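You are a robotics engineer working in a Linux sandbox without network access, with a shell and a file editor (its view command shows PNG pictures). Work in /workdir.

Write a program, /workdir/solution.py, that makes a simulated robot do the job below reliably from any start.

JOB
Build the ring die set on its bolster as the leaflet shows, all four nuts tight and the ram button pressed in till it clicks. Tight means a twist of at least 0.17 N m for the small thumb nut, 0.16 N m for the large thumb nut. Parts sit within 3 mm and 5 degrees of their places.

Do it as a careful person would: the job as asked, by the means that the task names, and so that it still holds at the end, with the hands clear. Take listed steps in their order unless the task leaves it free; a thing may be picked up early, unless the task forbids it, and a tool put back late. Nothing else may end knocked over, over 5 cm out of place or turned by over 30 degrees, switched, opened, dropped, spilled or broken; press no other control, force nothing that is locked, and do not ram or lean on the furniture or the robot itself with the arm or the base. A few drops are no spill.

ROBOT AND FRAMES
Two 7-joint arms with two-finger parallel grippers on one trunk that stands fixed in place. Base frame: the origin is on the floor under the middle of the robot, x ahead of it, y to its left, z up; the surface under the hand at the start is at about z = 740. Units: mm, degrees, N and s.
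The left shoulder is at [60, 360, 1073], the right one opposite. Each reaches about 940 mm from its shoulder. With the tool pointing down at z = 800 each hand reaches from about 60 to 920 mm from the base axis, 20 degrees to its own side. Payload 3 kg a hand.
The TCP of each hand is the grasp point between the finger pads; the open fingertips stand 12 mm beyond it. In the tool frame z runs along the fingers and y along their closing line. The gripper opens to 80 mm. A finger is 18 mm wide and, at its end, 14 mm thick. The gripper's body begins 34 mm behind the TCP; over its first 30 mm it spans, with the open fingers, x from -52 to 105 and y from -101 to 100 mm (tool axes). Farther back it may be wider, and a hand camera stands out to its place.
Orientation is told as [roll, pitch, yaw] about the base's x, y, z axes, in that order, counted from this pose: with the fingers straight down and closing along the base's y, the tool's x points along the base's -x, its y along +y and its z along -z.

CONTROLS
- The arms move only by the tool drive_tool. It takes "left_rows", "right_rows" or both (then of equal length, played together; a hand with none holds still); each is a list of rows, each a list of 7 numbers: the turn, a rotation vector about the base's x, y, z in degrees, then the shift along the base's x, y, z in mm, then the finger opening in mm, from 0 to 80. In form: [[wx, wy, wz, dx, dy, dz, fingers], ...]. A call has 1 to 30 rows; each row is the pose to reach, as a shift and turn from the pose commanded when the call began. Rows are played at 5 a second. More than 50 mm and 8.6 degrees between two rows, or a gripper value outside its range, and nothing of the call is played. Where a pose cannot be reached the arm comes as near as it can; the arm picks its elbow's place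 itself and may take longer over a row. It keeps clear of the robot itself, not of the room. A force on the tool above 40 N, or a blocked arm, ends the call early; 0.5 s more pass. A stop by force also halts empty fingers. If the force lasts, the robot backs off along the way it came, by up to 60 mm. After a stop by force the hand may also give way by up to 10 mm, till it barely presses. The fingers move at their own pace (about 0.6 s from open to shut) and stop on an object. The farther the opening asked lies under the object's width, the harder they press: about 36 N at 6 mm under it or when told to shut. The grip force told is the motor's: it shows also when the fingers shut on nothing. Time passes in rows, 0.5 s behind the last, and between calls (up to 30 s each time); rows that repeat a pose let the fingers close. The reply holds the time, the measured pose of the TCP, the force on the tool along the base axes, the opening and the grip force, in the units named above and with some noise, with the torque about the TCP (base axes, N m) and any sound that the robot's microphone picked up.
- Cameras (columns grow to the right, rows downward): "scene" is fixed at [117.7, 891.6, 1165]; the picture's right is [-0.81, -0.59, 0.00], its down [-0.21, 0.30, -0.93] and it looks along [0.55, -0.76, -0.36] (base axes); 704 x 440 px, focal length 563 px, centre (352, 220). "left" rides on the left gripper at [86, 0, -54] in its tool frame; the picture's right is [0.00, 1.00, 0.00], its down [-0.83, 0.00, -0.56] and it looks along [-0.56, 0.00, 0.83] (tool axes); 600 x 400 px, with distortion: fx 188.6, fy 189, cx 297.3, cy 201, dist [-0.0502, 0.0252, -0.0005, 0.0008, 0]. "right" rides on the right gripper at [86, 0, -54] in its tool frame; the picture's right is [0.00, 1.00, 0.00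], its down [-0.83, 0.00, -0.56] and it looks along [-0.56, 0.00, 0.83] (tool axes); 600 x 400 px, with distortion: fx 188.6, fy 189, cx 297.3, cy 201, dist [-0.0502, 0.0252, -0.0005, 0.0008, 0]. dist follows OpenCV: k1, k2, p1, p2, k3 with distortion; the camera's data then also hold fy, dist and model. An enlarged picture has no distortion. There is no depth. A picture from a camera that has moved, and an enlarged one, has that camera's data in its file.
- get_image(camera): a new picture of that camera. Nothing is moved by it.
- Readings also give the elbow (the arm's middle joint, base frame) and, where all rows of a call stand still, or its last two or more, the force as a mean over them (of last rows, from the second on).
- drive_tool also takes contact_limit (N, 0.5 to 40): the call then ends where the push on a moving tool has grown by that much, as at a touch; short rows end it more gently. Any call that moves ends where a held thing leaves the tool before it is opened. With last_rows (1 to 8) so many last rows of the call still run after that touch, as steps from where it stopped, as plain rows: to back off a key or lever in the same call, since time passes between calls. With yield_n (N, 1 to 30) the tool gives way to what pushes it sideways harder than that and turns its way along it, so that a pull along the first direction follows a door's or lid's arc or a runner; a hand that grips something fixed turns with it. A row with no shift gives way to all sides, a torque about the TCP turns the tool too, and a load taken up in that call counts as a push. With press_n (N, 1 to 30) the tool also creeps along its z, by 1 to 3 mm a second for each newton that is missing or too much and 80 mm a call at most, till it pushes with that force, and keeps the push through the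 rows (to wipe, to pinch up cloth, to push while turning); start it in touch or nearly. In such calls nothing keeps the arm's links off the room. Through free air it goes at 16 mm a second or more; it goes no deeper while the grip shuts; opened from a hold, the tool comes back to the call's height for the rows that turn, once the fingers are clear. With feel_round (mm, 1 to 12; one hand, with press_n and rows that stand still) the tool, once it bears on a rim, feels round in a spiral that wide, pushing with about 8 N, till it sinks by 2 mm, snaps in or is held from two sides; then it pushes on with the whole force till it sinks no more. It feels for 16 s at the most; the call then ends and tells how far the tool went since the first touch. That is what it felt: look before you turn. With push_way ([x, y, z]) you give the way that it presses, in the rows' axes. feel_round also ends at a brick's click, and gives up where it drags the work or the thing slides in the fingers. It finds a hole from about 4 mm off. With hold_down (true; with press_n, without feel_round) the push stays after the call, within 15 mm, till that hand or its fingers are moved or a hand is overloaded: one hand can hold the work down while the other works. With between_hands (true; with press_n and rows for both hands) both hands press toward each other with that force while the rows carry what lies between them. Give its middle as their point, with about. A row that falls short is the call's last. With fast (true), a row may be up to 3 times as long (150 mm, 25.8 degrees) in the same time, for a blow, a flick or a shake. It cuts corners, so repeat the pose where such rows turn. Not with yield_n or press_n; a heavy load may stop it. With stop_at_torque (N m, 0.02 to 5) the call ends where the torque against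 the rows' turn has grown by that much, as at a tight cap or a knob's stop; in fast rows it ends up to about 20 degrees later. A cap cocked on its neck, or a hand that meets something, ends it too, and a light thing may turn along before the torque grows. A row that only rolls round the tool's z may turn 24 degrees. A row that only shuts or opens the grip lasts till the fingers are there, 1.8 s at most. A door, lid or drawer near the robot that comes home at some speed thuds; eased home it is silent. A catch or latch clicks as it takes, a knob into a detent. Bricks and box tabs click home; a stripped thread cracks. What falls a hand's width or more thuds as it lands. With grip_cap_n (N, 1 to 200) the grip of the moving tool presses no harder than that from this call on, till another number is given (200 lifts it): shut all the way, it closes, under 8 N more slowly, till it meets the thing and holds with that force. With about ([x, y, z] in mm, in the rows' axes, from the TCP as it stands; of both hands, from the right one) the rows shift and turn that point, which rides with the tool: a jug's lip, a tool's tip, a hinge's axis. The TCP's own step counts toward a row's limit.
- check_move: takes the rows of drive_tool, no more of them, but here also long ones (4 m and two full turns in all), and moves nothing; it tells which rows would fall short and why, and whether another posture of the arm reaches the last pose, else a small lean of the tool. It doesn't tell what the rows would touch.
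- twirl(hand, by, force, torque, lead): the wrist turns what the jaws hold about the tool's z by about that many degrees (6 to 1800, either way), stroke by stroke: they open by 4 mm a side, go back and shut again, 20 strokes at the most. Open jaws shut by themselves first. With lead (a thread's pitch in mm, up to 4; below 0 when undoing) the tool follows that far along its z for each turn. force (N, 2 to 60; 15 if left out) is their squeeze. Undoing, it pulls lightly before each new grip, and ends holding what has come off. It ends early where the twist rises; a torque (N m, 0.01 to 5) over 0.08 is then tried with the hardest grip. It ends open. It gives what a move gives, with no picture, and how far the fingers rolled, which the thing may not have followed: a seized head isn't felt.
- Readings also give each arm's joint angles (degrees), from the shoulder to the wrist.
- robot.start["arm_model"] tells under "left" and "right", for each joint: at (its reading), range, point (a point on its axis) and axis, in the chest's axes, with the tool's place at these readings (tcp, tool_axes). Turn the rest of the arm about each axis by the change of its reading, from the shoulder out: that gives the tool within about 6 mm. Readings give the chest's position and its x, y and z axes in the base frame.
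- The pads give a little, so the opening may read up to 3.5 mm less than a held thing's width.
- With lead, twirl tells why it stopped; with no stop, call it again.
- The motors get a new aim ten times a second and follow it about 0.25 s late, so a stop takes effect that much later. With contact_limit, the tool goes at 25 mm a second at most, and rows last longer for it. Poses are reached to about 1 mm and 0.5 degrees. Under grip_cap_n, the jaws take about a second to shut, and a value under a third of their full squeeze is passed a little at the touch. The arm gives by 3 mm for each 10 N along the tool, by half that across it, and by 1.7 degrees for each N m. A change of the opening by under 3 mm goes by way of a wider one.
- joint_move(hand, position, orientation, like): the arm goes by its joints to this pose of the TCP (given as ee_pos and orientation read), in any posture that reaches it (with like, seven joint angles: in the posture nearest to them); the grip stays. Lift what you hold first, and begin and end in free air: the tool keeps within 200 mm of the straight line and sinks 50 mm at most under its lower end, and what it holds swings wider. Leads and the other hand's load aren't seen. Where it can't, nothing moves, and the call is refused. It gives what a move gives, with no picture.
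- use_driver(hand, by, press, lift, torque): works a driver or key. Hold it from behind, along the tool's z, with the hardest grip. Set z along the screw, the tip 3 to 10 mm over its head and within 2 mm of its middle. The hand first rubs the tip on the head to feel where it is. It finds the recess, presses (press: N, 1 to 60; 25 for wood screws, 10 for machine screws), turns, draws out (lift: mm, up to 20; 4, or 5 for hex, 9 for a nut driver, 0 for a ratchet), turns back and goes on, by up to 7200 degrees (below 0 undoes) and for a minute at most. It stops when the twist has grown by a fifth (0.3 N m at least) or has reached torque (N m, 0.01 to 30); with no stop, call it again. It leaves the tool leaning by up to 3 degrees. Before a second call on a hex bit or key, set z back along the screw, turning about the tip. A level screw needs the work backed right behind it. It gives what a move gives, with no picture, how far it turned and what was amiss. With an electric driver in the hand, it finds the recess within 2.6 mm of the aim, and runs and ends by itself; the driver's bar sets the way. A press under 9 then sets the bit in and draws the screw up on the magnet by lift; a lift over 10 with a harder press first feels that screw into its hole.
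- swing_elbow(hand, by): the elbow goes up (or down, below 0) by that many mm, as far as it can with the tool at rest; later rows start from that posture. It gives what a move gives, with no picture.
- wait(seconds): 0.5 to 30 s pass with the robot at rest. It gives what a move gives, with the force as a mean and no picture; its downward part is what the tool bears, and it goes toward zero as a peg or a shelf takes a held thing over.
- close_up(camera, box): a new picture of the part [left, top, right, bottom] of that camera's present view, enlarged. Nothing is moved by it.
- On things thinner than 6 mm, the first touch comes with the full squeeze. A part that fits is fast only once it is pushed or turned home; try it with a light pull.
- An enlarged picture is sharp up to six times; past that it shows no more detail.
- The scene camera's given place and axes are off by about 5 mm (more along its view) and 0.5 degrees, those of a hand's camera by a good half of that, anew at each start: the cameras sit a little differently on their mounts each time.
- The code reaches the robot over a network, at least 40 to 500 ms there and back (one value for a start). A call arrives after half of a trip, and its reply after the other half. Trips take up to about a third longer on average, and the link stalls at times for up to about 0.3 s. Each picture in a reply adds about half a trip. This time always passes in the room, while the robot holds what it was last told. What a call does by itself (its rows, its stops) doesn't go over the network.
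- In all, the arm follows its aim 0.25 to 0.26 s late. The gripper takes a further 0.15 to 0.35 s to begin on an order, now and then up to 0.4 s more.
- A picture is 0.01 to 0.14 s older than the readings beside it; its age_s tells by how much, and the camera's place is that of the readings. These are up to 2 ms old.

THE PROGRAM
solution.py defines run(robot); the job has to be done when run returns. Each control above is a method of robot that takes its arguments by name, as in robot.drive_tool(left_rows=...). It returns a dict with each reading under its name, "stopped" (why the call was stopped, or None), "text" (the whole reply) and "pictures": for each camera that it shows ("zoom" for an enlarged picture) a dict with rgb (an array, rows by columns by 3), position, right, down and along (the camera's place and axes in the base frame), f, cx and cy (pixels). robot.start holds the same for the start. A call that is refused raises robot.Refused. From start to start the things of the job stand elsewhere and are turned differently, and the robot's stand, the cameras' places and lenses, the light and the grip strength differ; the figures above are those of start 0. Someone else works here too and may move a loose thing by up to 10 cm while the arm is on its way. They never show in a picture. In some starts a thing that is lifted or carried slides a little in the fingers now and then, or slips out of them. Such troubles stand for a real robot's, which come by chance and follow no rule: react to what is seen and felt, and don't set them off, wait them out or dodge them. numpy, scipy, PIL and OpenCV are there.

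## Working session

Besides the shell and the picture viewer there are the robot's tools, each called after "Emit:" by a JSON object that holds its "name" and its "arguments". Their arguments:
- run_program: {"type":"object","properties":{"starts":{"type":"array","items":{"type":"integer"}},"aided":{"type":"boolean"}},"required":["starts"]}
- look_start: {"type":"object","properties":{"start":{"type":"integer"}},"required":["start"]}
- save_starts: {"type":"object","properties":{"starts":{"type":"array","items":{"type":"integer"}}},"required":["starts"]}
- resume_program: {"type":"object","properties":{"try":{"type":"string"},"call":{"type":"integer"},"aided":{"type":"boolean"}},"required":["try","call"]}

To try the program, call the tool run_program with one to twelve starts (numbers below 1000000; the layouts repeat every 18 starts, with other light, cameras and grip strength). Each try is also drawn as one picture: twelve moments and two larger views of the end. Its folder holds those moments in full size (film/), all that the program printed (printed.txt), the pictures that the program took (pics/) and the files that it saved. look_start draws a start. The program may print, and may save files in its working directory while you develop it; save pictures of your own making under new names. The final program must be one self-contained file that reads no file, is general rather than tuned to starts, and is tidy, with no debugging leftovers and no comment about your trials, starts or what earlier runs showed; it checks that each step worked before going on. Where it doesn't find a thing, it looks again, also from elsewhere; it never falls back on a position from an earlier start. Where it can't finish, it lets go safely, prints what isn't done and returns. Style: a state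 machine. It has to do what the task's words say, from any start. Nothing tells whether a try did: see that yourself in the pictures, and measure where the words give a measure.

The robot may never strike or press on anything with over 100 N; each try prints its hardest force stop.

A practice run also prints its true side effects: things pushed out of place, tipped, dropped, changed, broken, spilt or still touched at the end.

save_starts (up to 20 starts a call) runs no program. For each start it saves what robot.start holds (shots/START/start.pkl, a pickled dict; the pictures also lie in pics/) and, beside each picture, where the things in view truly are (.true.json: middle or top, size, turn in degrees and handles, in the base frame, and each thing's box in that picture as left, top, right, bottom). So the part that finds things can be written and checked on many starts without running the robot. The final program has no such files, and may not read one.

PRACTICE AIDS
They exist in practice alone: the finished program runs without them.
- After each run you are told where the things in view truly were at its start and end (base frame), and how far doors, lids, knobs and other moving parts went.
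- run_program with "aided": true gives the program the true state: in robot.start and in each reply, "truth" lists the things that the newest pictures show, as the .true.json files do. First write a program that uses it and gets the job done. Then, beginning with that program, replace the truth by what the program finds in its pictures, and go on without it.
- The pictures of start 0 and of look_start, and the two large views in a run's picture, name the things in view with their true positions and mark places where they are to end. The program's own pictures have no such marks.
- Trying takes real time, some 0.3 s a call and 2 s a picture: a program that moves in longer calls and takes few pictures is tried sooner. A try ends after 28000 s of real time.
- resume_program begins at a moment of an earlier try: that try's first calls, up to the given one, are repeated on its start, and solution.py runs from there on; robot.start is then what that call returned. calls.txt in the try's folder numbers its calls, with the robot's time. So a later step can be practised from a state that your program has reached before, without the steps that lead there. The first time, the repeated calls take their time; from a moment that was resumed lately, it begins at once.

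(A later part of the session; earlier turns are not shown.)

View /workdir/pics/m.png

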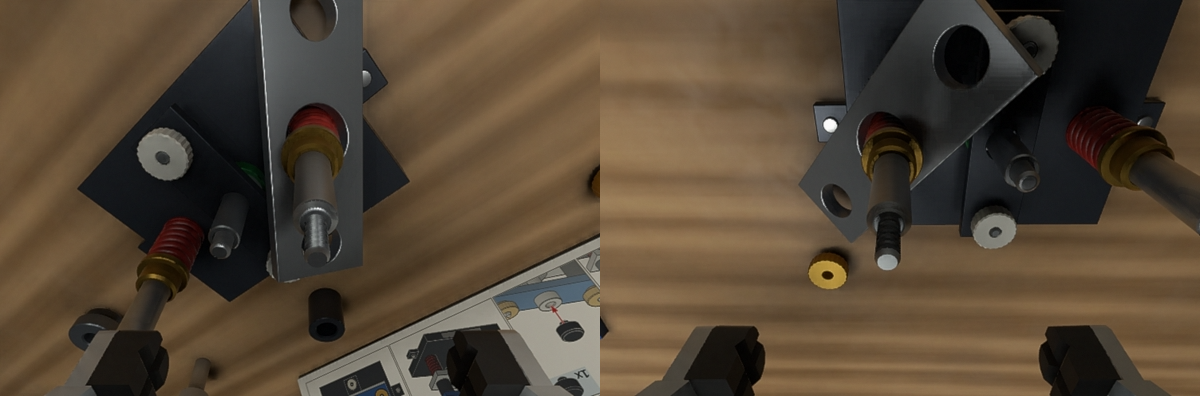

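```bash
cd /workdir/dev; ls; cat build.sh; wc -l *.py | tail -40
```

```text
a_head.py
b_shape.py
bol.pkl
build.sh
c_vision.py
cal0.pkl
d_arm.py
e_parts.py
ed.py
f_find.py
g_plan.py
h_job.py
kv.py
lay0.pkl
lay1.pkl
lay10.pkl
lay11.pkl
lay12.pkl
lay13.pkl
lay14.pkl
lay15.pkl
lay16.pkl
lay17.pkl
lay2.pkl
lay3.pkl
lay4.pkl
lay5.pkl
lay6.pkl
lay7.pkl
lay8.pkl
lay9.pkl
layout0.pkl
layout1.pkl
layout10.pkl
layout11.pkl
layout12.pkl
layout13.pkl
layout14.pkl
layout15.pkl
layout16.pkl
layout17.pkl
layout2.pkl
layout3.pkl
layout4.pkl
layout5.pkl
layout6.pkl
layout7.pkl
layout8.pkl
layout9.pkl
lib.py
m1.py
m2.py
m3.py
m4.py
m5.py
meas.py
old
r
sol_013.txt
sol_022.txt
t1.py
t2.py
t3.py
t4.py
t5.py
t6.py
t7.py
t8.py
t9.py
t_bol.py
tri.py
x_collect.py
x_drop.py
x_nut.py
z_dev.py
cd /workdir/dev; cat a_head.py b_shape.py c_vision.py d_arm.py e_parts.py f_find.py g_plan.py h_job.py z_dev.py $1 > ../solution.py; python3 -m py_compile ../solution.py
    87 a_head.py
   144 b_shape.py
   209 c_vision.py
   218 d_arm.py
    83 e_parts.py
     8 ed.py
   215 f_find.py
   270 g_plan.py
   642 h_job.py
    16 kv.py
    31 lib.py
    16 m1.py
    28 m2.py
    39 m3.py
    37 m4.py
    20 m5.py
    82 meas.py
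    14 t1.py
    14 t2.py
    25 t3.py
    16 t4.py
    12 t5.py
    72 t6.py
    25 t7.py
    21 t8.py
    22 t9.py
    29 t_bol.py
    20 tri.py
    34 x_collect.py
    51 x_drop.py
    41 x_nut.py
    26 z_dev.py
  2567 total
```

```bash
cd /workdir/dev; cat a_head.py b_shape.py c_vision.py
```

```text
"""Builds the ring die set on its bolster, in the order of the leaflet.

Lengths are in mm, angles in degrees, places in the robot's base frame.  Heights
called "level" count from the bench top.
"""
import heapq
import itertools
from collections import Counter, deque
from contextlib import suppress
from dataclasses import dataclass, replace
from enum import Enum, auto
from functools import cached_property

import cv2
import numpy as np
from scipy import fft, ndimage
from scipy.spatial.transform import Rotation

BENCH = 740.0
WORK_AREA = (260, -680), (1060, 780)
X, Y, UP = np.eye(3)


def turn(vector):
    """Rotation matrix of a rotation vector in degrees."""
    return Rotation.from_rotvec(np.asarray(vector, float), degrees=True).as_matrix()


def turn_vector(matrix):
    return Rotation.from_matrix(matrix).as_rotvec(degrees=True)


def unit(vector):
    return vector / max(np.linalg.norm(vector), 1e-9)


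def heading(vector):
    return np.degrees(np.arctan2(vector[1], vector[0]))


def angle_between(a, b):
    return np.degrees(np.arccos(np.clip(unit(a) @ unit(b), -1, 1)))


class Pose:
    """A rigid placement: axes R (as columns) and origin p."""

    def __init__(self, p=(0, 0, 0), R=np.eye(3)):
        self.p, self.R = np.array(p, float), np.array(R, float)

    def __call__(self, points):
        return np.asarray(points, float) @ self.R.T + self.p

    def __matmul__(self, other):
        return Pose(self(other.p), self.R @ other.R)

    def inverse(self):
        return Pose(-self.R.T @ self.p, self.R.T)

    def shifted(self, shift):
        return Pose(self.p + shift, self.R)

    def turned(self, vector, about):
        R = turn(vector)
        return Pose(about + R @ (self.p - about), R @ self.R)

    @property
    def axis(self):
        return self.R[:, 2]

    @property
    def tilt(self):
        return angle_between(self.axis, UP)

    @property
    def level(self):
        return self.p[2] - BENCH


def turn_between(pose, other):
    return np.linalg.norm(turn_vector(pose.R @ other.R.T))


def standing(x, y, level=0.0, yaw=0.0):
    return Pose((x, y, BENCH + level), turn(UP * yaw))


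# ---------------------------------------------------------------- shapes

class Shape:
    """Upright cylinders (x, y, r, z0, z1), boxes (x, y, hx, hy, z0, z1) and rims of holes (x, y, r, z)."""

    def __init__(self, cylinders=(), boxes=(), rims=()):
        self.cylinders, self.boxes, self.rims = list(cylinders), list(boxes), list(rims)
        blocks = np.array([(x, y, r, r, z0, z1) for x, y, r, z0, z1 in self.cylinders] + self.boxes, float)
        self.bounds = np.array([np.c_[blocks[:, :2] - blocks[:, 2:4], blocks[:, 4]].min(0),
                                np.c_[blocks[:, :2] + blocks[:, 2:4], blocks[:, 5]].max(0)])
        self.height = self.bounds[1, 2]
        self.radius = max([np.hypot(x, y) + r for x, y, r, *_ in self.cylinders]
                          + [np.hypot(abs(x) + hx, abs(y) + hy) for x, y, hx, hy, *_ in self.boxes])

    def sharp_edges(self, spacing):
        """Points and tangents of the edges that do not depend on the viewpoint."""
        circles = self.rims + [(x, y, r, z) for x, y, r, *ends in self.cylinders for z in ends]
        pieces = [circle_points(*c, spacing) for c in circles]
        for x, y, hx, hy, *ends in self.boxes:
            corners = [(x + hx, y + hy), (x - hx, y + hy), (x - hx, y - hy), (x + hx, y - hy)]
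            pieces += [line_points((*corners[i - 1], z), (*corners[i], z), spacing)
                       for i in range(4) for z in ends]
        return [np.vstack(column) for column in zip(*pieces)]

    def edges(self, eye, spacing):
        """Points and tangents of all edges and outlines that can be seen from eye."""
        pieces = [self.sharp_edges(spacing)]
        for x, y, r, z0, z1 in self.cylinders:
            offset = eye[:2] - (x, y)
            if np.linalg.norm(offset) > r:
                spread = np.arccos(r / np.linalg.norm(offset))
                for a in np.radians(heading(offset)) + np.array([spread, -spread]):
                    foot = (x + r * np.cos(a), y + r * np.sin(a))
                    pieces.append(line_points((*foot, z0), (*foot, z1), spacing))
        points, tangents = (np.vstack(column) for column in zip(*pieces))
        seen = ~self.hides(eye, points)
        return points[seen], tangents[seen]

    def hides(self, eye, points, grow=-0.15):
        """Which of the points lie behind this shape as seen from eye."""
        ray = eye - points
        ray[np.abs(ray) < 1e-9] = 1e-9

        def slab(axis, low, high):
            a, b = ((bound - points[:, axis]) / ray[:, axis] for bound in (low - grow, high + grow))
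            return np.minimum(a, b), np.maximum(a, b)

        def crosses(*spans):
            enter, leave = zip(*spans)
            return np.maximum(np.max(enter, 0), 0) < np.minimum(np.min(leave, 0), 1)

        hidden = np.zeros(len(points), bool)
        for x, y, r, z0, z1 in self.cylinders:
            q = points[:, :2] - (x, y)
            a, b = (ray[:, :2] ** 2).sum(1), (q * ray[:, :2]).sum(1)
            root = np.sqrt(np.maximum(b * b - a * ((q * q).sum(1) - (r + grow) ** 2), 0))
            hidden |= crosses(((-b - root) / a, (-b + root) / a), slab(2, z0, z1))
        for x, y, hx, hy, z0, z1 in self.boxes:
            hidden |= crosses(slab(0, x - hx, x + hx), slab(1, y - hy, y + hy), slab(2, z0, z1))
        return hidden

    def surface(self, spacing):
        """Points spread over the outside of the shape, its edges and corners included."""
        def steps(low, high):
            return np.linspace(low, high, int(np.ceil((high - low) / spacing)) + 1)

        pieces = []
        for x, y, r, z0, z1 in self.cylinders:
            rings = [(r, z) for z in steps(z0, z1)] + [(q, z) for q in steps(0, r)[:-1] for z in (z0, z1)]
            pieces += [circle_points(x, y, *ring, spacing)[0] for ring in rings]
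        for x, y, hx, hy, z0, z1 in self.boxes:
            block = np.stack(np.meshgrid(steps(x - hx, x + hx), steps(y - hy, y + hy), steps(z0, z1)), -1)
            shell = np.ones(block.shape[:3], bool)
            shell[1:-1, 1:-1, 1:-1] = False
            pieces.append(block[shell])
        points = np.vstack(pieces)
        return points[np.abs(self.distance(points)) < 0.01]

    @cached_property
    def skin(self):
        return self.surface(4)

    @cached_property
    def core(self):
        """Points well inside the material."""
        across = np.arange(-self.radius, self.radius, max(2, self.radius / 15))
        points = np.stack(np.meshgrid(across, across, np.arange(2, self.height + 2, 2.5)), -1).reshape(-1, 3)
        return points[self.distance(points) < -1]

    @cached_property
    def middle(self):
        """The centre of mass."""
        if self.boxes:
            return UP * self.boxes[0][5] / 2
        bore = self.rims[0][2] if self.rims else 0
        _, _, r, z0, z1 = np.transpose(self.cylinders)
        return UP * np.average((z0 + z1) / 2, weights=(r ** 2 - bore ** 2) * (z1 - z0))

    @cached_property
    def settles(self):
        """For each whole degree of tilt, the tilt at which the shape comes to rest when it is let go."""
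        if self.boxes:
            return np.where(np.arange(181) < 90, 0, 180)
        tilts = np.radians(np.arange(181))
        heights = np.max([r * np.sin(tilts) + (self.middle[2] - z) * np.cos(tilts)
                          for _, _, r, *ends in self.cylinders for z in ends], axis=0)
        downhill = np.array([max(0, t - 1) + np.argmin(heights[max(0, t - 1):t + 2]) for t in range(181)])
        for _ in range(8):
            downhill = downhill[downhill]
        return downhill

    def grounded(self, axes):
        """The pose with these axes in which the shape touches the bench with its middle over the origin."""
        return Pose(np.r_[-(axes @ self.middle)[:2], BENCH - (self.skin @ axes[2]).min()], axes)

    def distance(self, points):
        """Distance of each point from the shape, below zero inside."""
        nearest = np.full(len(points), np.inf)
        px, py, pz = points.T
        gaps = [(np.hypot(px - x, py - y) - r, np.maximum(z0 - pz, pz - z1))
                for x, y, r, z0, z1 in self.cylinders]
        gaps += [(np.abs(px - x) - hx, np.abs(py - y) - hy, np.maximum(z0 - pz, pz - z1))
                 for x, y, hx, hy, z0, z1 in self.boxes]
        for gap in map(np.array, gaps):
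            outside = np.sqrt((np.maximum(gap, 0) ** 2).sum(0))
            nearest = np.minimum(nearest, outside + np.minimum(gap.max(0), 0))
        for x, y, r in {rim[:3] for rim in self.rims}:
            nearest = np.maximum(nearest, r - np.hypot(px - x, py - y))
        return nearest


def circle_points(x, y, r, z, spacing):
    a = np.linspace(0, 2 * np.pi, max(12, int(2 * np.pi * r / spacing)), endpoint=False)
    return (np.c_[x + r * np.cos(a), y + r * np.sin(a), np.full(len(a), z)],
            np.c_[-np.sin(a), np.cos(a), np.zeros(len(a))])


def line_points(start, end, spacing):
    start, end = np.array(start, float), np.array(end, float)
    count = max(1, int(np.linalg.norm(end - start) / spacing))
    share = (np.arange(count)[:, None] + 0.5) / count
    return start + share * (end - start), np.tile(unit(end - start), (count, 1))


# ---------------------------------------------------------------- seeing

FAINT_EDGE = 4.0
EDGE_DOUBT = 0.25
INDEPENDENT_EDGES = 12


class View:
    """An enlarged picture from a hand's camera."""

    def __init__(self, picture, arm):
        self.arm = arm
        self.rgb = picture["rgb"]
        self.focal = picture["f"]
        self.centre = np.array([picture["cx"], picture["cy"]]) - 0.5
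        self.reported, self.reading = camera_pose(picture), arm.pose
        self.fingers = Thing(finger_shape(arm.gap), self.tool)
        smooth = cv2.GaussianBlur(self.rgb.astype(np.float32), (0, 0), 0.8)
        self.tones = 100 * np.log(smooth + 40)

    @property
    def camera(self):
        return self.reported.shifted(-self.arm.camera_bias) @ self.arm.mount_error

    @property
    def tool(self):
        return self.reported.shifted(-self.arm.camera_bias) @ self.arm.mount.inverse()

    def project(self, points):
        local = self.camera.inverse()(points)
        return local[..., :2] / np.maximum(local[..., 2:], 1.0) * self.focal + self.centre

    def inside(self, pixels, margin=3):
        return ((pixels > margin) & (pixels < np.array(self.rgb.shape[1::-1]) - 1 - margin)).all(-1)

    def sample(self, image, pixels):
        pixels = pixels.astype(np.float32)
        return cv2.remap(image, pixels[..., 0], pixels[..., 1], cv2.INTER_LINEAR,
                         borderMode=cv2.BORDER_REPLICATE)

    def plan(self, grid, level):
        """The picture laid out on a level plane, and the mask of what it covers."""
        camera = self.camera
        lens = np.array([[self.focal, 0, self.centre[0]], [0, self.focal, self.centre[1]], [0, 0, 1]])
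        cell_to_ray = np.c_[X * grid.step, Y * grid.step, np.r_[grid.low, BENCH + level] - camera.p]
        warp = dict(M=lens @ camera.R.T @ cell_to_ray, dsize=grid.size,
                    flags=cv2.INTER_LINEAR | cv2.WARP_INVERSE_MAP)
        blur = 0.45 * grid.step * self.focal / (camera.p[2] - BENCH - level)
        tones = cv2.GaussianBlur(self.tones, (0, 0), blur) if blur > 0.9 else self.tones
        covered = cv2.warpPerspective(np.ones(tones.shape[:2], np.uint8), **warp)
        return (cv2.warpPerspective(tones, borderMode=cv2.BORDER_REPLICATE, **warp),
                cv2.erode(covered, np.ones((5, 5), np.uint8)).astype(np.float32))


class Grid:
    """A rectangle of the bench, cut into square cells; keeps the edge maps made for it."""

    def __init__(self, views, low, high, step):
        self.views, self.low, self.step = views, np.array(low, float), step
        self.size = tuple(fft.next_fast_len(int(n)) for n in (np.array(high) - low) / step)
        self.spectra = {}

    def edge_spectrum(self, level):
        """Spectrum of the edges on a level plane: strength 0..1, phase twice their direction."""
        if level not in self.spectra:
            total, count = 0, 0.5
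            for view in self.views:
                tones, covered = view.plan(self, level)
                gx, gy = (cv2.Sobel(tones, -1, *order, scale=1 / 8) for order in ((1, 0), (0, 1)))
                xx, yy, xy = (np.einsum("ijk,ijk->ij", a, b) for a, b in ((gx, gx), (gy, gy), (gx, gy)))
                total = total + covered * (xx - yy + 2j * xy) / (xx + yy + FAINT_EDGE ** 2)
                count = count + covered
            self.spectra[level] = fft.fft2((total / count).astype(np.complex64))
        return self.spectra[level]

    def match(self, outline, yaw):
        """For each cell, how well the edges agree with a level outline standing there."""
        points, tangents = (v @ turn(UP * yaw).T for v in outline)
        phase = (tangents[:, 1] - 1j * tangents[:, 0]) ** 2
        cells = np.round(points[:, :2] / self.step).astype(int) % self.size
        spectrum = 0
        for level in np.unique(points[:, 2]):
            here = points[:, 2] == level
            stamp = np.zeros(self.size[::-1], np.complex64)
            np.add.at(stamp, (cells[here, 1], cells[here, 0]), phase[here])
            spectrum = spectrum + self.edge_spectrum(level) * np.conj(fft.fft2(stamp))
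        return fft.ifft2(spectrum).real / len(points)

    def best_places(self, shape, count, rest=standing(0, 0), yaws=None):
        """The likeliest poses of a shape: its pose at rest, turned about the upright and shifted."""
        lying = 1 < rest.tilt < 179
        if yaws is None:
            yaws = np.arange(0, 360 if lying else 180 if shape.boxes else 1, 3.0 if shape.boxes else 10.0)
        points, tangents = shape.edges(rest.inverse()(1e5 * UP), self.step / 2)
        points, tangents = rest(points) - BENCH * UP, tangents @ rest.R.T
        on_top = ~shape.hides(rest.inverse()(1e5 * UP), rest.inverse()(points + (BENCH + 0.5) * UP), grow=0.1)
        if lying:
            points[:, 2] = 4 * np.round(points[:, 2] / 4)
            on_top = np.abs(tangents[:, 2]) < 0.7
        outline = points[on_top].round(2), tangents[on_top]
        best, best_yaw = np.full(self.size[::-1], -np.inf), np.zeros(self.size[::-1])
        for yaw in yaws:
            score = self.match(outline, yaw)
            best_yaw[score > best] = yaw
            best = np.maximum(best, score)
        apart = int(max(12, shape.radius / 2) / self.step) | 1
        rows, columns = np.nonzero(best == ndimage.maximum_filter(best, apart))
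        order = np.argsort(-best[rows, columns])[:count]
        return [Pose((*(self.low + self.step * np.array([c, r])), 0), turn(UP * best_yaw[r, c])) @ rest
                for r, c in zip(rows[order], columns[order])]


class EdgeMatch:
    """The edges of a posed shape, matched to those in one view within reach (mm)."""

    def __init__(self, view, shape, pose, reach, screens=()):
        camera = view.camera
        scale = view.focal / np.linalg.norm(pose.p - camera.p)
        points, tangents = shape.edges(pose.inverse()(camera.p), np.clip(2.5 / scale, 0.8, 3.0))
        points, tangents = pose(points), tangents @ pose.R.T
        pixels = view.project(points)
        usable = view.inside(pixels)
        for screen in (view.fingers, *screens):
            usable &= ~screen.hides(camera.p, points)
        self.share = usable.mean() if len(usable) else 0.0
        points, tangents, pixels = points[usable], tangents[usable], pixels[usable]
        self.count = len(points)
        self.offset, self.weight, self.support = np.zeros(0), np.zeros(0), 0.0
        self.by_pose = self.by_camera = np.zeros((0, 6))
        if not self.count:
            return
        along = view.project(points + 0.1 * tangents) - pixels
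        normal = np.c_[-along[:, 1], along[:, 0]] / np.maximum(np.hypot(*along.T), 1e-9)[:, None]
        span = max(1.5, reach * scale)
        self.offset, strength = self.nearest_edges(view, pixels, normal, span)
        self.weight = strength / (1 + (self.offset / max(0.6, span / 3)) ** 2)
        self.weight *= INDEPENDENT_EDGES * self.share / self.count / max(0.55, EDGE_DOUBT * scale) ** 2
        self.support = float(np.mean(strength * (np.abs(self.offset) < max(1.0, 0.6 * scale))))
        local = camera.inverse()(points)
        slope = np.c_[normal, -(normal * local[:, :2]).sum(1) / local[:, 2]] * view.focal / local[:, 2:]
        in_base = slope @ camera.R.T
        self.by_pose = np.c_[in_base, np.radians(np.cross(points - pose.p, in_base))]
        self.by_camera = -np.c_[slope, np.radians(np.cross(local, slope))]

    @staticmethod
    def nearest_edges(view, pixels, normal, span):
        """Offset (pixels, along the normal) and strength (0..1) of the best edge near each pixel."""
        steps = np.arange(-np.ceil(span) - 1, np.ceil(span) + 1.1, 0.5)
        line = pixels[:, None] + normal[:, None] * steps[:, None]
        side = np.c_[normal[:, 1], -normal[:, 0]][:, None]
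        left, middle, right = (view.sample(view.tones, line + k * side) for k in (-1, 0, 1))
        profile = (left + middle + right) / 3
        across = np.linalg.norm(profile[:, 2:] - profile[:, :-2], axis=2)
        lengthwise = np.linalg.norm(right - left, axis=2)[:, 2:-2] / 2
        before, here, after = across[:, :-2], across[:, 1:-1], across[:, 2:]
        steps = steps[2:-2]
        strength = ((here >= before) & (here > after)) * here ** 2 / (
            here ** 2 + FAINT_EDGE ** 2 + 4 * lengthwise ** 2)
        pick = np.arange(len(pixels)), np.argmax(strength * here ** 0.25 * np.exp(-(steps / span) ** 2), 1)
        bend = np.minimum(before[pick] - 2 * here[pick] + after[pick], -1e-6)
        return steps[pick[1]] + np.clip(0.25 * (before[pick] - after[pick]) / bend, -0.5, 0.5), strength[pick]


def solve_weighted(slopes, offsets, weights, moved, spread):
    """One least-squares step that also pulls what has moved so far back, by its expected spread."""
    pull = 1 / np.asarray(spread, float) ** 2
    weighted = slopes * weights[:, None]
    return np.linalg.solve(weighted.T @ slopes + np.diag(pull), weighted.T @ offsets - pull * moved)


def fit(views, shape, pose, spread, screens=(), reaches=(3, 2, 1.5, 1, 0.7, 0.7)):
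    """Fits a shape to the views.  Spread: how freely it may shift and turn along the base's axes.

    Returns its pose and the share of its edges that the views bear out.
    """
    moved, support = np.zeros(6), 0.0
    for reach in reaches:
        matches = [m for m in (EdgeMatch(v, shape, pose, reach, screens) for v in views) if m.share > 0.3]
        if not matches:
            return pose, 0.0
        support = np.average([m.support for m in matches], weights=[m.share for m in matches])
        step = solve_weighted(np.vstack([m.by_pose for m in matches]), np.hstack([m.offset for m in matches]),
                              np.hstack([m.weight for m in matches]), moved, np.maximum(spread, 1e-4))
        moved += step
        pose = pose.turned(step[3:], pose.p).shifted(step[:3])
    return pose, support


def calibrate(views, shape, pose):
    """Finds how each camera really sits on its hand, from views of one shape.  Returns the shape's pose."""
    arms = list(dict.fromkeys(view.arm for view in views))
    for arm in arms:
        own = [view for view in views if view.arm is arm]
        slopes = np.vstack([np.c_[np.eye(3), view.reading.R] for view in own])
        offsets = np.hstack([view.reported.p - view.reading(arm.mount.p) for view in own])
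        found = solve_weighted(slopes, offsets, np.full(len(offsets), 25.0), np.zeros(6), [0.6] * 6)
        arm.camera_bias, arm.mount = found[:3], arm.mount.shifted(found[3:])
    moved = np.zeros(6 + 6 * len(arms))
    spread = [9, 9, 0.3, 0.01, 0.01, 5] + [3, 3, 3, 0.3, 0.3, 0.3] * len(arms)
    for reach in np.geomspace(9, 0.7, 16):
        matches = [(view.arm, EdgeMatch(view, shape, pose, reach)) for view in views]
        slopes = [np.hstack([m.by_pose] + [m.by_camera * (arm is other) for other in arms]) for arm, m in matches]
        step = solve_weighted(np.vstack(slopes), np.hstack([m.offset for _, m in matches]),
                              np.hstack([m.weight for _, m in matches]), moved, spread)
        moved += step
        pose = pose.turned(step[3:6], pose.p).shifted(step[:3])
        for arm, change in zip(arms, step[6:].reshape(-1, 6)):
            arm.mount_error = arm.mount_error @ Pose(change[:3], turn(change[3:]))
    return standing(*pose.p[:2], yaw=heading(pose.R[:, 0]))
```

```bash
cd /workdir/dev; cat e_parts.py f_find.py
```

```text
# ---------------------------------------------------------------- the die set

def turned_part(*steps, bore=0.0):
    """A round part of (radius, top) steps from the foot up."""
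    feet = [0.0] + [top for _, top in steps]
    return Shape([(0, 0, r, foot, top) for (r, top), foot in zip(steps, feet)],
                 rims=[(0, 0, bore, z) for z in (0, feet[-1]) if bore])


def plate(length, width, height, *holes):
    """A flat part with (place, radius) holes along its length."""
    return Shape(boxes=[(0, 0, length / 2, width / 2, 0, height)],
                 rims=[(x, 0, r, height) for x, r in holes])


CENTRE = [(0, 0)]
STUDS = [(46, 0), (-46, 0)]
POSTS = [(0, 58), (0, -58)]
BOLSTER_PLATE = (0, 0, 68, 85, 0, 20)
BOLSTER = Shape(
    [(*at, *size) for at in POSTS for size in ((8, 20, 121), (3.85, 121, 141.5))]
    + [(*at, *size) for at in STUDS for size in ((8.8, 20, 38), (2.8, 38, 61))],
    [BOLSTER_PLATE, (0, 96, 12, 11, 0, 8), (0, -96, 12, 11, 0, 8)], [(0, 0, 11.6, 20)])
LEAFLET = Shape(boxes=[(150, 0, 150, 210, -1, 0)])
LEAFLET_STAND = Pose((0, 0, 5.5), turn(-60.5 * Y))
LEAFLET_FOOT = Shape(boxes=[(90, 0, 90, 210, 0, 6)])


@dataclass(eq=False)
class Kind:
    """A kind of part, with the way it is held and where it goes."""
    name: str
    shape: Shape
    colour: str
    seats: list = ()            # places on the bolster
    level: float = 0.0          # of its foot when it sits there
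    entry: float = 0.0          # level of the top of what it goes onto
    grip_floor: float = 0.0     # height over its foot down to which the fingers reach
    grip_shift: float = 0.0     # of the grasp point toward the camera's side
    yaw: float = 0.0
    pitch: float = 0.0          # of its thread

    @cached_property
    def reversible(self):
        return len(self.shape.cylinders) < 2

    @cached_property
    def rests(self):
        """The poses in which it can rest on the bench, the upright one first."""
        return [self.shape.grounded(turn(Y * tilt)) for tilt in np.unique(self.shape.settles)
                if tilt < 180 or not self.reversible]

    @cached_property
    def leanings(self):
        """Poses in which it may lean on something."""
        tilts = (6, 12, 19) if self.shape.boxes else (18, 40, 70) if self.reversible else (18, 40, 70, 115, 140, 162)
        return [self.shape.grounded(turn(Y * tilt)) for tilt in tilts]


ROD = Kind("core rod", turned_part((11.2, 7.6), (5, 79)), "steel", CENTRE, 13, 20, 48)
PAD = Kind("pressure pad", turned_part((16.9, 10), bore=6.9), "green", CENTRE, 20, 93, 2.5)
LOWER_PUNCH = Kind("lower punch", turned_part((15, 8), (7.9, 50), bore=5.7), "steel", CENTRE, 30, 93, 34)
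STRAP = Kind("clamp strap", plate(120, 34, 8, (-46, 4.2), (0, 9), (46, 4.2)), "black", CENTRE, 38, 93, 2, -36)
SMALL_NUT = Kind("small thumb nut", turned_part((7.4, 5.5), (12, 15.2), bore=3.4), "white", STUDS, 46, 61, 6,
                 pitch=1.0)
SPRING = Kind("die spring", turned_part((14, 42), bore=9.7), "red", POSTS, 20, 141.5, 30)
BUSH = Kind("guide bush", turned_part((14.8, 5), (11.3, 16.6), bore=8.7), "brass", POSTS, 62, 141.5, 7.5)
DIE_PLATE = Kind("die plate", plate(152, 54, 12, (-58, 12.2), (0, 17.7), (58, 12.2)), "steel",
                 CENTRE, 67, 141.5, 2.5, 6, 90)
RING_DIE = Kind("ring die", turned_part((16.8, 12), (20.9, 23.7), bore=9.7), "black", CENTRE, 67, 93, 14.5)
COLLAR = Kind("stop collar", turned_part((15, 35), bore=9.7), "black", POSTS, 78.7, 141.5, 22)
TOP_PLATE = Kind("top plate", plate(152, 44, 10, (-58, 8.7), (0, 8.7), (58, 8.7)), "blue",
                 CENTRE, 113.6, 141.5, 2.5, 0, 90)
LARGE_NUT = Kind("large thumb nut", turned_part((9.8, 5.5), (15.4, 15.2), bore=4.5), "brass", POSTS, 123.6, 141.5, 6,
                 pitch=1.25)
UPPER_PUNCH = Kind("upper punch", turned_part((8, 37), (14, 49), bore=6.4), "steel", CENTRE, 86.6, 124, 39)
BUTTON = Kind("ram button", turned_part((6, 8.4), (12.6, 20.2)), "black", CENTRE, 127.2, 136, 11)
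HOLDER = Kind("holder", plate(120, 48, 28.4, (-34, 8.7), (34, 8.7)), "steel")
SOCKETS = [Pose((x, 0, 20)) for x in (-34, 34)]
LEAFLET_ORDER = [ROD, PAD, LOWER_PUNCH, STRAP, SMALL_NUT, SPRING, BUSH, DIE_PLATE, RING_DIE, COLLAR,
                 TOP_PLATE, LARGE_NUT, UPPER_PUNCH, BUTTON]


# ---------------------------------------------------------------- finding things

# How freely a fit may shift and turn a thing.
ON_BENCH = [6, 6, 0, 0, 0, 8]
LEANING = [6, 6, 5, 6, 6, 8]
ON_PIN = [0.3, 0.3, 3, 0.3, 0.3, 0.5]
IN_FINGERS = [0.3, 0.3, 3, 1.5, 1.5, 0.3]
LONG_FIT = 6, 5, 4, 3, 2.5, 2, 1.5, 1, 1
# Red less green, blue less green and brightness, each against the bench top around the part.
COLOURS = {"steel": (-15, 18, 0), "black": (-17, 22, -50), "white": (-16, 19, 43), "green": (-67, -13, 5),
           "red": (43, 13, -56), "brass": (3, -24, -30), "blue": (-52, 58, -15)}
# Scores from which a match is worth a closer look, counts as seen, as seen for sure, and leaves no doubt.
HINTED, SEEN, SURE, PLAIN = 0.15, 0.33, 0.45, 0.6


@dataclass(eq=False)
class Thing:
    """A part where it was last seen, or something else that is in the way."""
    shape: Shape
    pose: Pose
    kind: Kind = None
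    score: float = 1.0
    views: list = ()    # from nearby, if it had to be searched for

    @property
    def middle(self):
        return self.pose(self.shape.middle)

    @property
    def top(self):
        return self.bounds()[1][2] - BENCH

    @property
    def lying(self):
        return 1 < self.pose.tilt < 179

    @property
    def tall(self):
        return self.top > 55

    def distance(self, points):
        return self.shape.distance(self.pose.inverse()(points))

    def bounds(self):
        corners = self.pose(list(itertools.product(*self.shape.bounds.T)))
        return corners.min(0), corners.max(0)

    def hides(self, eye, points):
        back = self.pose.inverse()
        return self.shape.hides(back(eye), back(points), grow=0.6)

    def overlaps(self, other):
        if {self.kind, other.kind} == {HOLDER, BUTTON}:
            return False
        return (np.linalg.norm(self.pose.p - other.pose.p) < self.shape.radius + other.shape.radius + 80
                and any(np.sum(b.distance(a.pose(a.shape.core)) < 0) > 0.03 * len(a.shape.core)
                        for a, b in ((self, other), (other, self))))

    def reversed(self):
        """The same part in the same place with its other end up."""
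        return replace(self, pose=self.pose @ Pose(UP * self.shape.height, turn(180 * X)))


def off_colour(views, thing, colour):
    """How far a thing's colour is from the one named; up to 1 is a match."""
    core = thing.pose(thing.shape.core)
    around = circle_points(*thing.middle[:2], thing.shape.radius + 25, BENCH, 6)[0]
    samples = []
    for view in views:
        patches = [pixels[view.inside(pixels)] for pixels in (view.project(core), view.project(around))]
        if len(patches[0]) > 0.6 * len(core) and len(patches[1]) > 4:
            own, bench = (np.median(view.sample(view.tones, pixels[None])[0], 0) for pixels in patches)
            red, green, blue = own - bench
            samples.append((red - green, blue - green, green))
    if not samples:
        return 1.0
    return np.linalg.norm((np.median(samples, 0) - COLOURS[colour]) / (16, 16, 50))


def showing(views, point, screens=()):
    return [view for view in views if view.inside(view.project(point), -15)
            and not any(screen.hides(view.camera.p, point[None])[0] for screen in screens)]


def takes_in(views, thing):
    return any(view.inside(view.project(thing.pose(thing.shape.skin))).mean() > 0.7 for view in views)


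def screening(things, part):
    """Those of the things that are tall or near enough to hide some of the part."""
    return [thing for thing in things if thing.distance(part.middle[None])[0] < thing.top + part.shape.radius]


def rate(views, guess, others, spread=ON_BENCH):
    """The guessed part as it best fits the views nearby, with a score for its edges and its colour."""
    screens = screening(others, guess)
    views = showing(views, guess.middle + 8 * UP, screens)
    reaches = LONG_FIT if spread is LEANING else (4, 2.5, 1.5, 1)
    pose, support = fit(views, guess.shape, guess.pose, spread, screens, reaches)
    seen = replace(guess, pose=pose)
    seen.score = (support - 0.25 * max(0.0, off_colour(views, seen, guess.kind.colour) - 1)
                  - 0.08 * (spread is LEANING))
    return seen


def has_gone(views, part, others):
    """Whether the views show the part's place without the part."""
    views = showing(views, part.middle, screening(others, part))
    return takes_in(views, part) and rate(views, part, others).score < 0.25


def find_on_pin(views, kind, seat, others):
    """The part at whatever height it is best seen between its seat and the top of its pin."""
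    screens = screening(others, Thing(kind.shape, seat))
    rises = np.arange(0, kind.entry + 2 - kind.level, 2.5)
    fits = [fit(views, kind.shape, seat.shifted(rise * UP), ON_PIN, screens, (2, 1.5, 1, 0.7)) for rise in rises]
    pose, support = max(fits, key=lambda result: result[1] + 0.05 * (result[0].level < kind.level + 2))
    return Thing(kind.shape, pose, kind, support)


def find_cocked(views, kind, seat, others):
    """The part as it is best seen when taken to hang askew on its pin."""
    screens = screening(others, Thing(kind.shape, seat))
    starts = (seat.turned(turn(UP * way) @ seat.R[:, 1] * 14, seat(kind.shape.middle)).shifted(rise * UP)
              for way in range(0, 360, 180 if kind.shape.boxes else 60)
              for rise in np.arange(4, kind.entry + 8 - kind.level, 6))
    pose, support = max((fit(views, kind.shape, start, LEANING, screens, LONG_FIT) for start in starts),
                        key=lambda result: result[1])
    return Thing(kind.shape, pose, kind, support, views)


def find_in_hand(view, shape, hold, screens):
    """A held part's pose in the tool's frame, also if it has slid or swung far, or None."""
    def tried(drop, swing):
        guess = view.tool @ hold.turned(swing * Y, np.zeros(3)).shifted(drop * UP)
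        return fit([view], shape, guess, IN_FINGERS, screens, reaches=(4, 3, 2, 1, 0.7, 0.7))

    pose, support = tried(0, 0)
    if 0 < support < 0.6:
        far = max(itertools.starmap(tried, itertools.product(range(0, 25, 4), (0, -6, 6, -14, 14, -24, 24))),
                  key=lambda result: result[1])
        if far[1] > max(SURE, support + 0.12):
            pose, support = far
    log("in hand", support, (view.tool.inverse() @ pose).p - hold.p, turn_between(pose, view.tool @ hold))  #D
    return view.tool.inverse() @ pose if support > SEEN else None


def floors(grid, known):
    """(level, thing) of the flat tops within the grid on which a fallen part may lie."""
    high = grid.low + grid.step * np.array(grid.size)
    return [(round(thing.pose.level + thing.shape.boxes[0][5]), thing) for thing in known
            if thing.shape.boxes and thing.pose.tilt < 5
            and (thing.bounds()[0][:2] < high).all() and (thing.bounds()[1][:2] > grid.low).all()]


def guesses(grid, kind, rests, tops, known, count):
    """Likely places of a part in each of the resting poses, on the bench and on the flat tops."""
    for rest, (level, floor) in itertools.product(rests, [(0, None), *tops]):
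        places = grid.best_places(kind.shape, 100, rest.shifted(level * UP))
        free = (thing for thing in (Thing(kind.shape, pose, kind) for pose in places)
                if (floor is None or floor.distance(np.array([[*thing.middle[:2], BENCH + level]]))[0] < 8)
                and not any(thing.overlaps(other) for other in known) and takes_in(grid.views, thing))
        yield from itertools.islice(free, count if floor is None else 1)


def sightings_of(grid, kind, known, count, fallen, leaning):
    """Matches for a kind of part: upright on the bench or, if it may have fallen, any way up on anything."""
    rests, tops = (kind.rests, floors(grid, known)) if fallen and kind is not HOLDER else (kind.rests[:1], [])
    sightings = [rate(grid.views, guess, known) for guess in guesses(grid, kind, rests, tops, known, 5 + count)]
    if leaning and not any(thing.score > PLAIN for thing in sightings):
        starts = sightings + list(guesses(grid, kind, kind.leanings, tops, known, 2))
        refits = (rate(grid.views, start, known, LEANING) for start in starts)
        sightings += [thing for thing in refits if thing.score > SURE and not any(map(thing.overlaps, known))]
    return sightings


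def find_parts(grid, wanted, known, fallen=False, leaning=False, least=SEEN):
    """The best matches for the wanted kinds (a Counter), clear of the known things."""
    sightings = [thing for kind, count in wanted.items()
                 for thing in sightings_of(grid, kind, known, count, fallen, leaning)]
    holders = sorted((thing for thing in known + sightings if thing.kind is HOLDER), key=lambda thing: -thing.score)
    if wanted[BUTTON] and holders:
        sightings += [rate(grid.views, Thing(BUTTON.shape, holders[0].pose @ socket, BUTTON), known)
                      for socket in SOCKETS]
    found = []
    for sighting in sorted(sightings, key=lambda thing: -thing.score):
        lacking = wanted[sighting.kind] > sum(thing.kind is sighting.kind for thing in found)
        if lacking and sighting.score > least and not any(map(sighting.overlaps, found)):
            found.append(sighting)
    return found


def find_bolster(views):
    """Its pose and how well it is borne out.  Each camera is taken alone, as they do not agree yet."""
    results = []
    for arm in dict.fromkeys(view.arm for view in views):
        own = [view for view in views if view.arm is arm]
        for guess in Grid(own, *WORK_AREA, 4).best_places(Shape(boxes=[BOLSTER_PLATE]), 8):
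            pose, support = fit(showing(own, guess.p), BOLSTER, guess, ON_BENCH, reaches=(8, 6, 4, 3, 2))
            results.append((pose, support - 0.25 * max(0.0, off_colour(own, Thing(BOLSTER, pose), "black") - 1)))
    pose, support = max(results, key=lambda result: result[1])
    return standing(*pose.p[:2], yaw=(heading(pose.R[:, 0]) + 90) % 180 - 90), support


def find_leaflet(views, bolster):
    """The card's pose and how well it is borne out."""
    x, _, top = LEAFLET_STAND((300, 0, 0))
    rails = Shape(boxes=[(0, 0, 0.5, 210, 0, LEAFLET_STAND.p[2]), (x, 0, 0.5, 210, top - 1, top)])
    grid = Grid(views, bolster.p[:2] + (60, -500), bolster.p[:2] + (560, 500), 3)
    return max((fit(views, LEAFLET, guess @ LEAFLET_STAND, [9, 30, 1, 0, 0.5, 5],
                    reaches=(30, 20, 12, 8, 5, 3, 2))
                for guess in grid.best_places(rails, 10, yaws=np.arange(-30, 31, 1.0))),
               key=lambda result: result[1])
```

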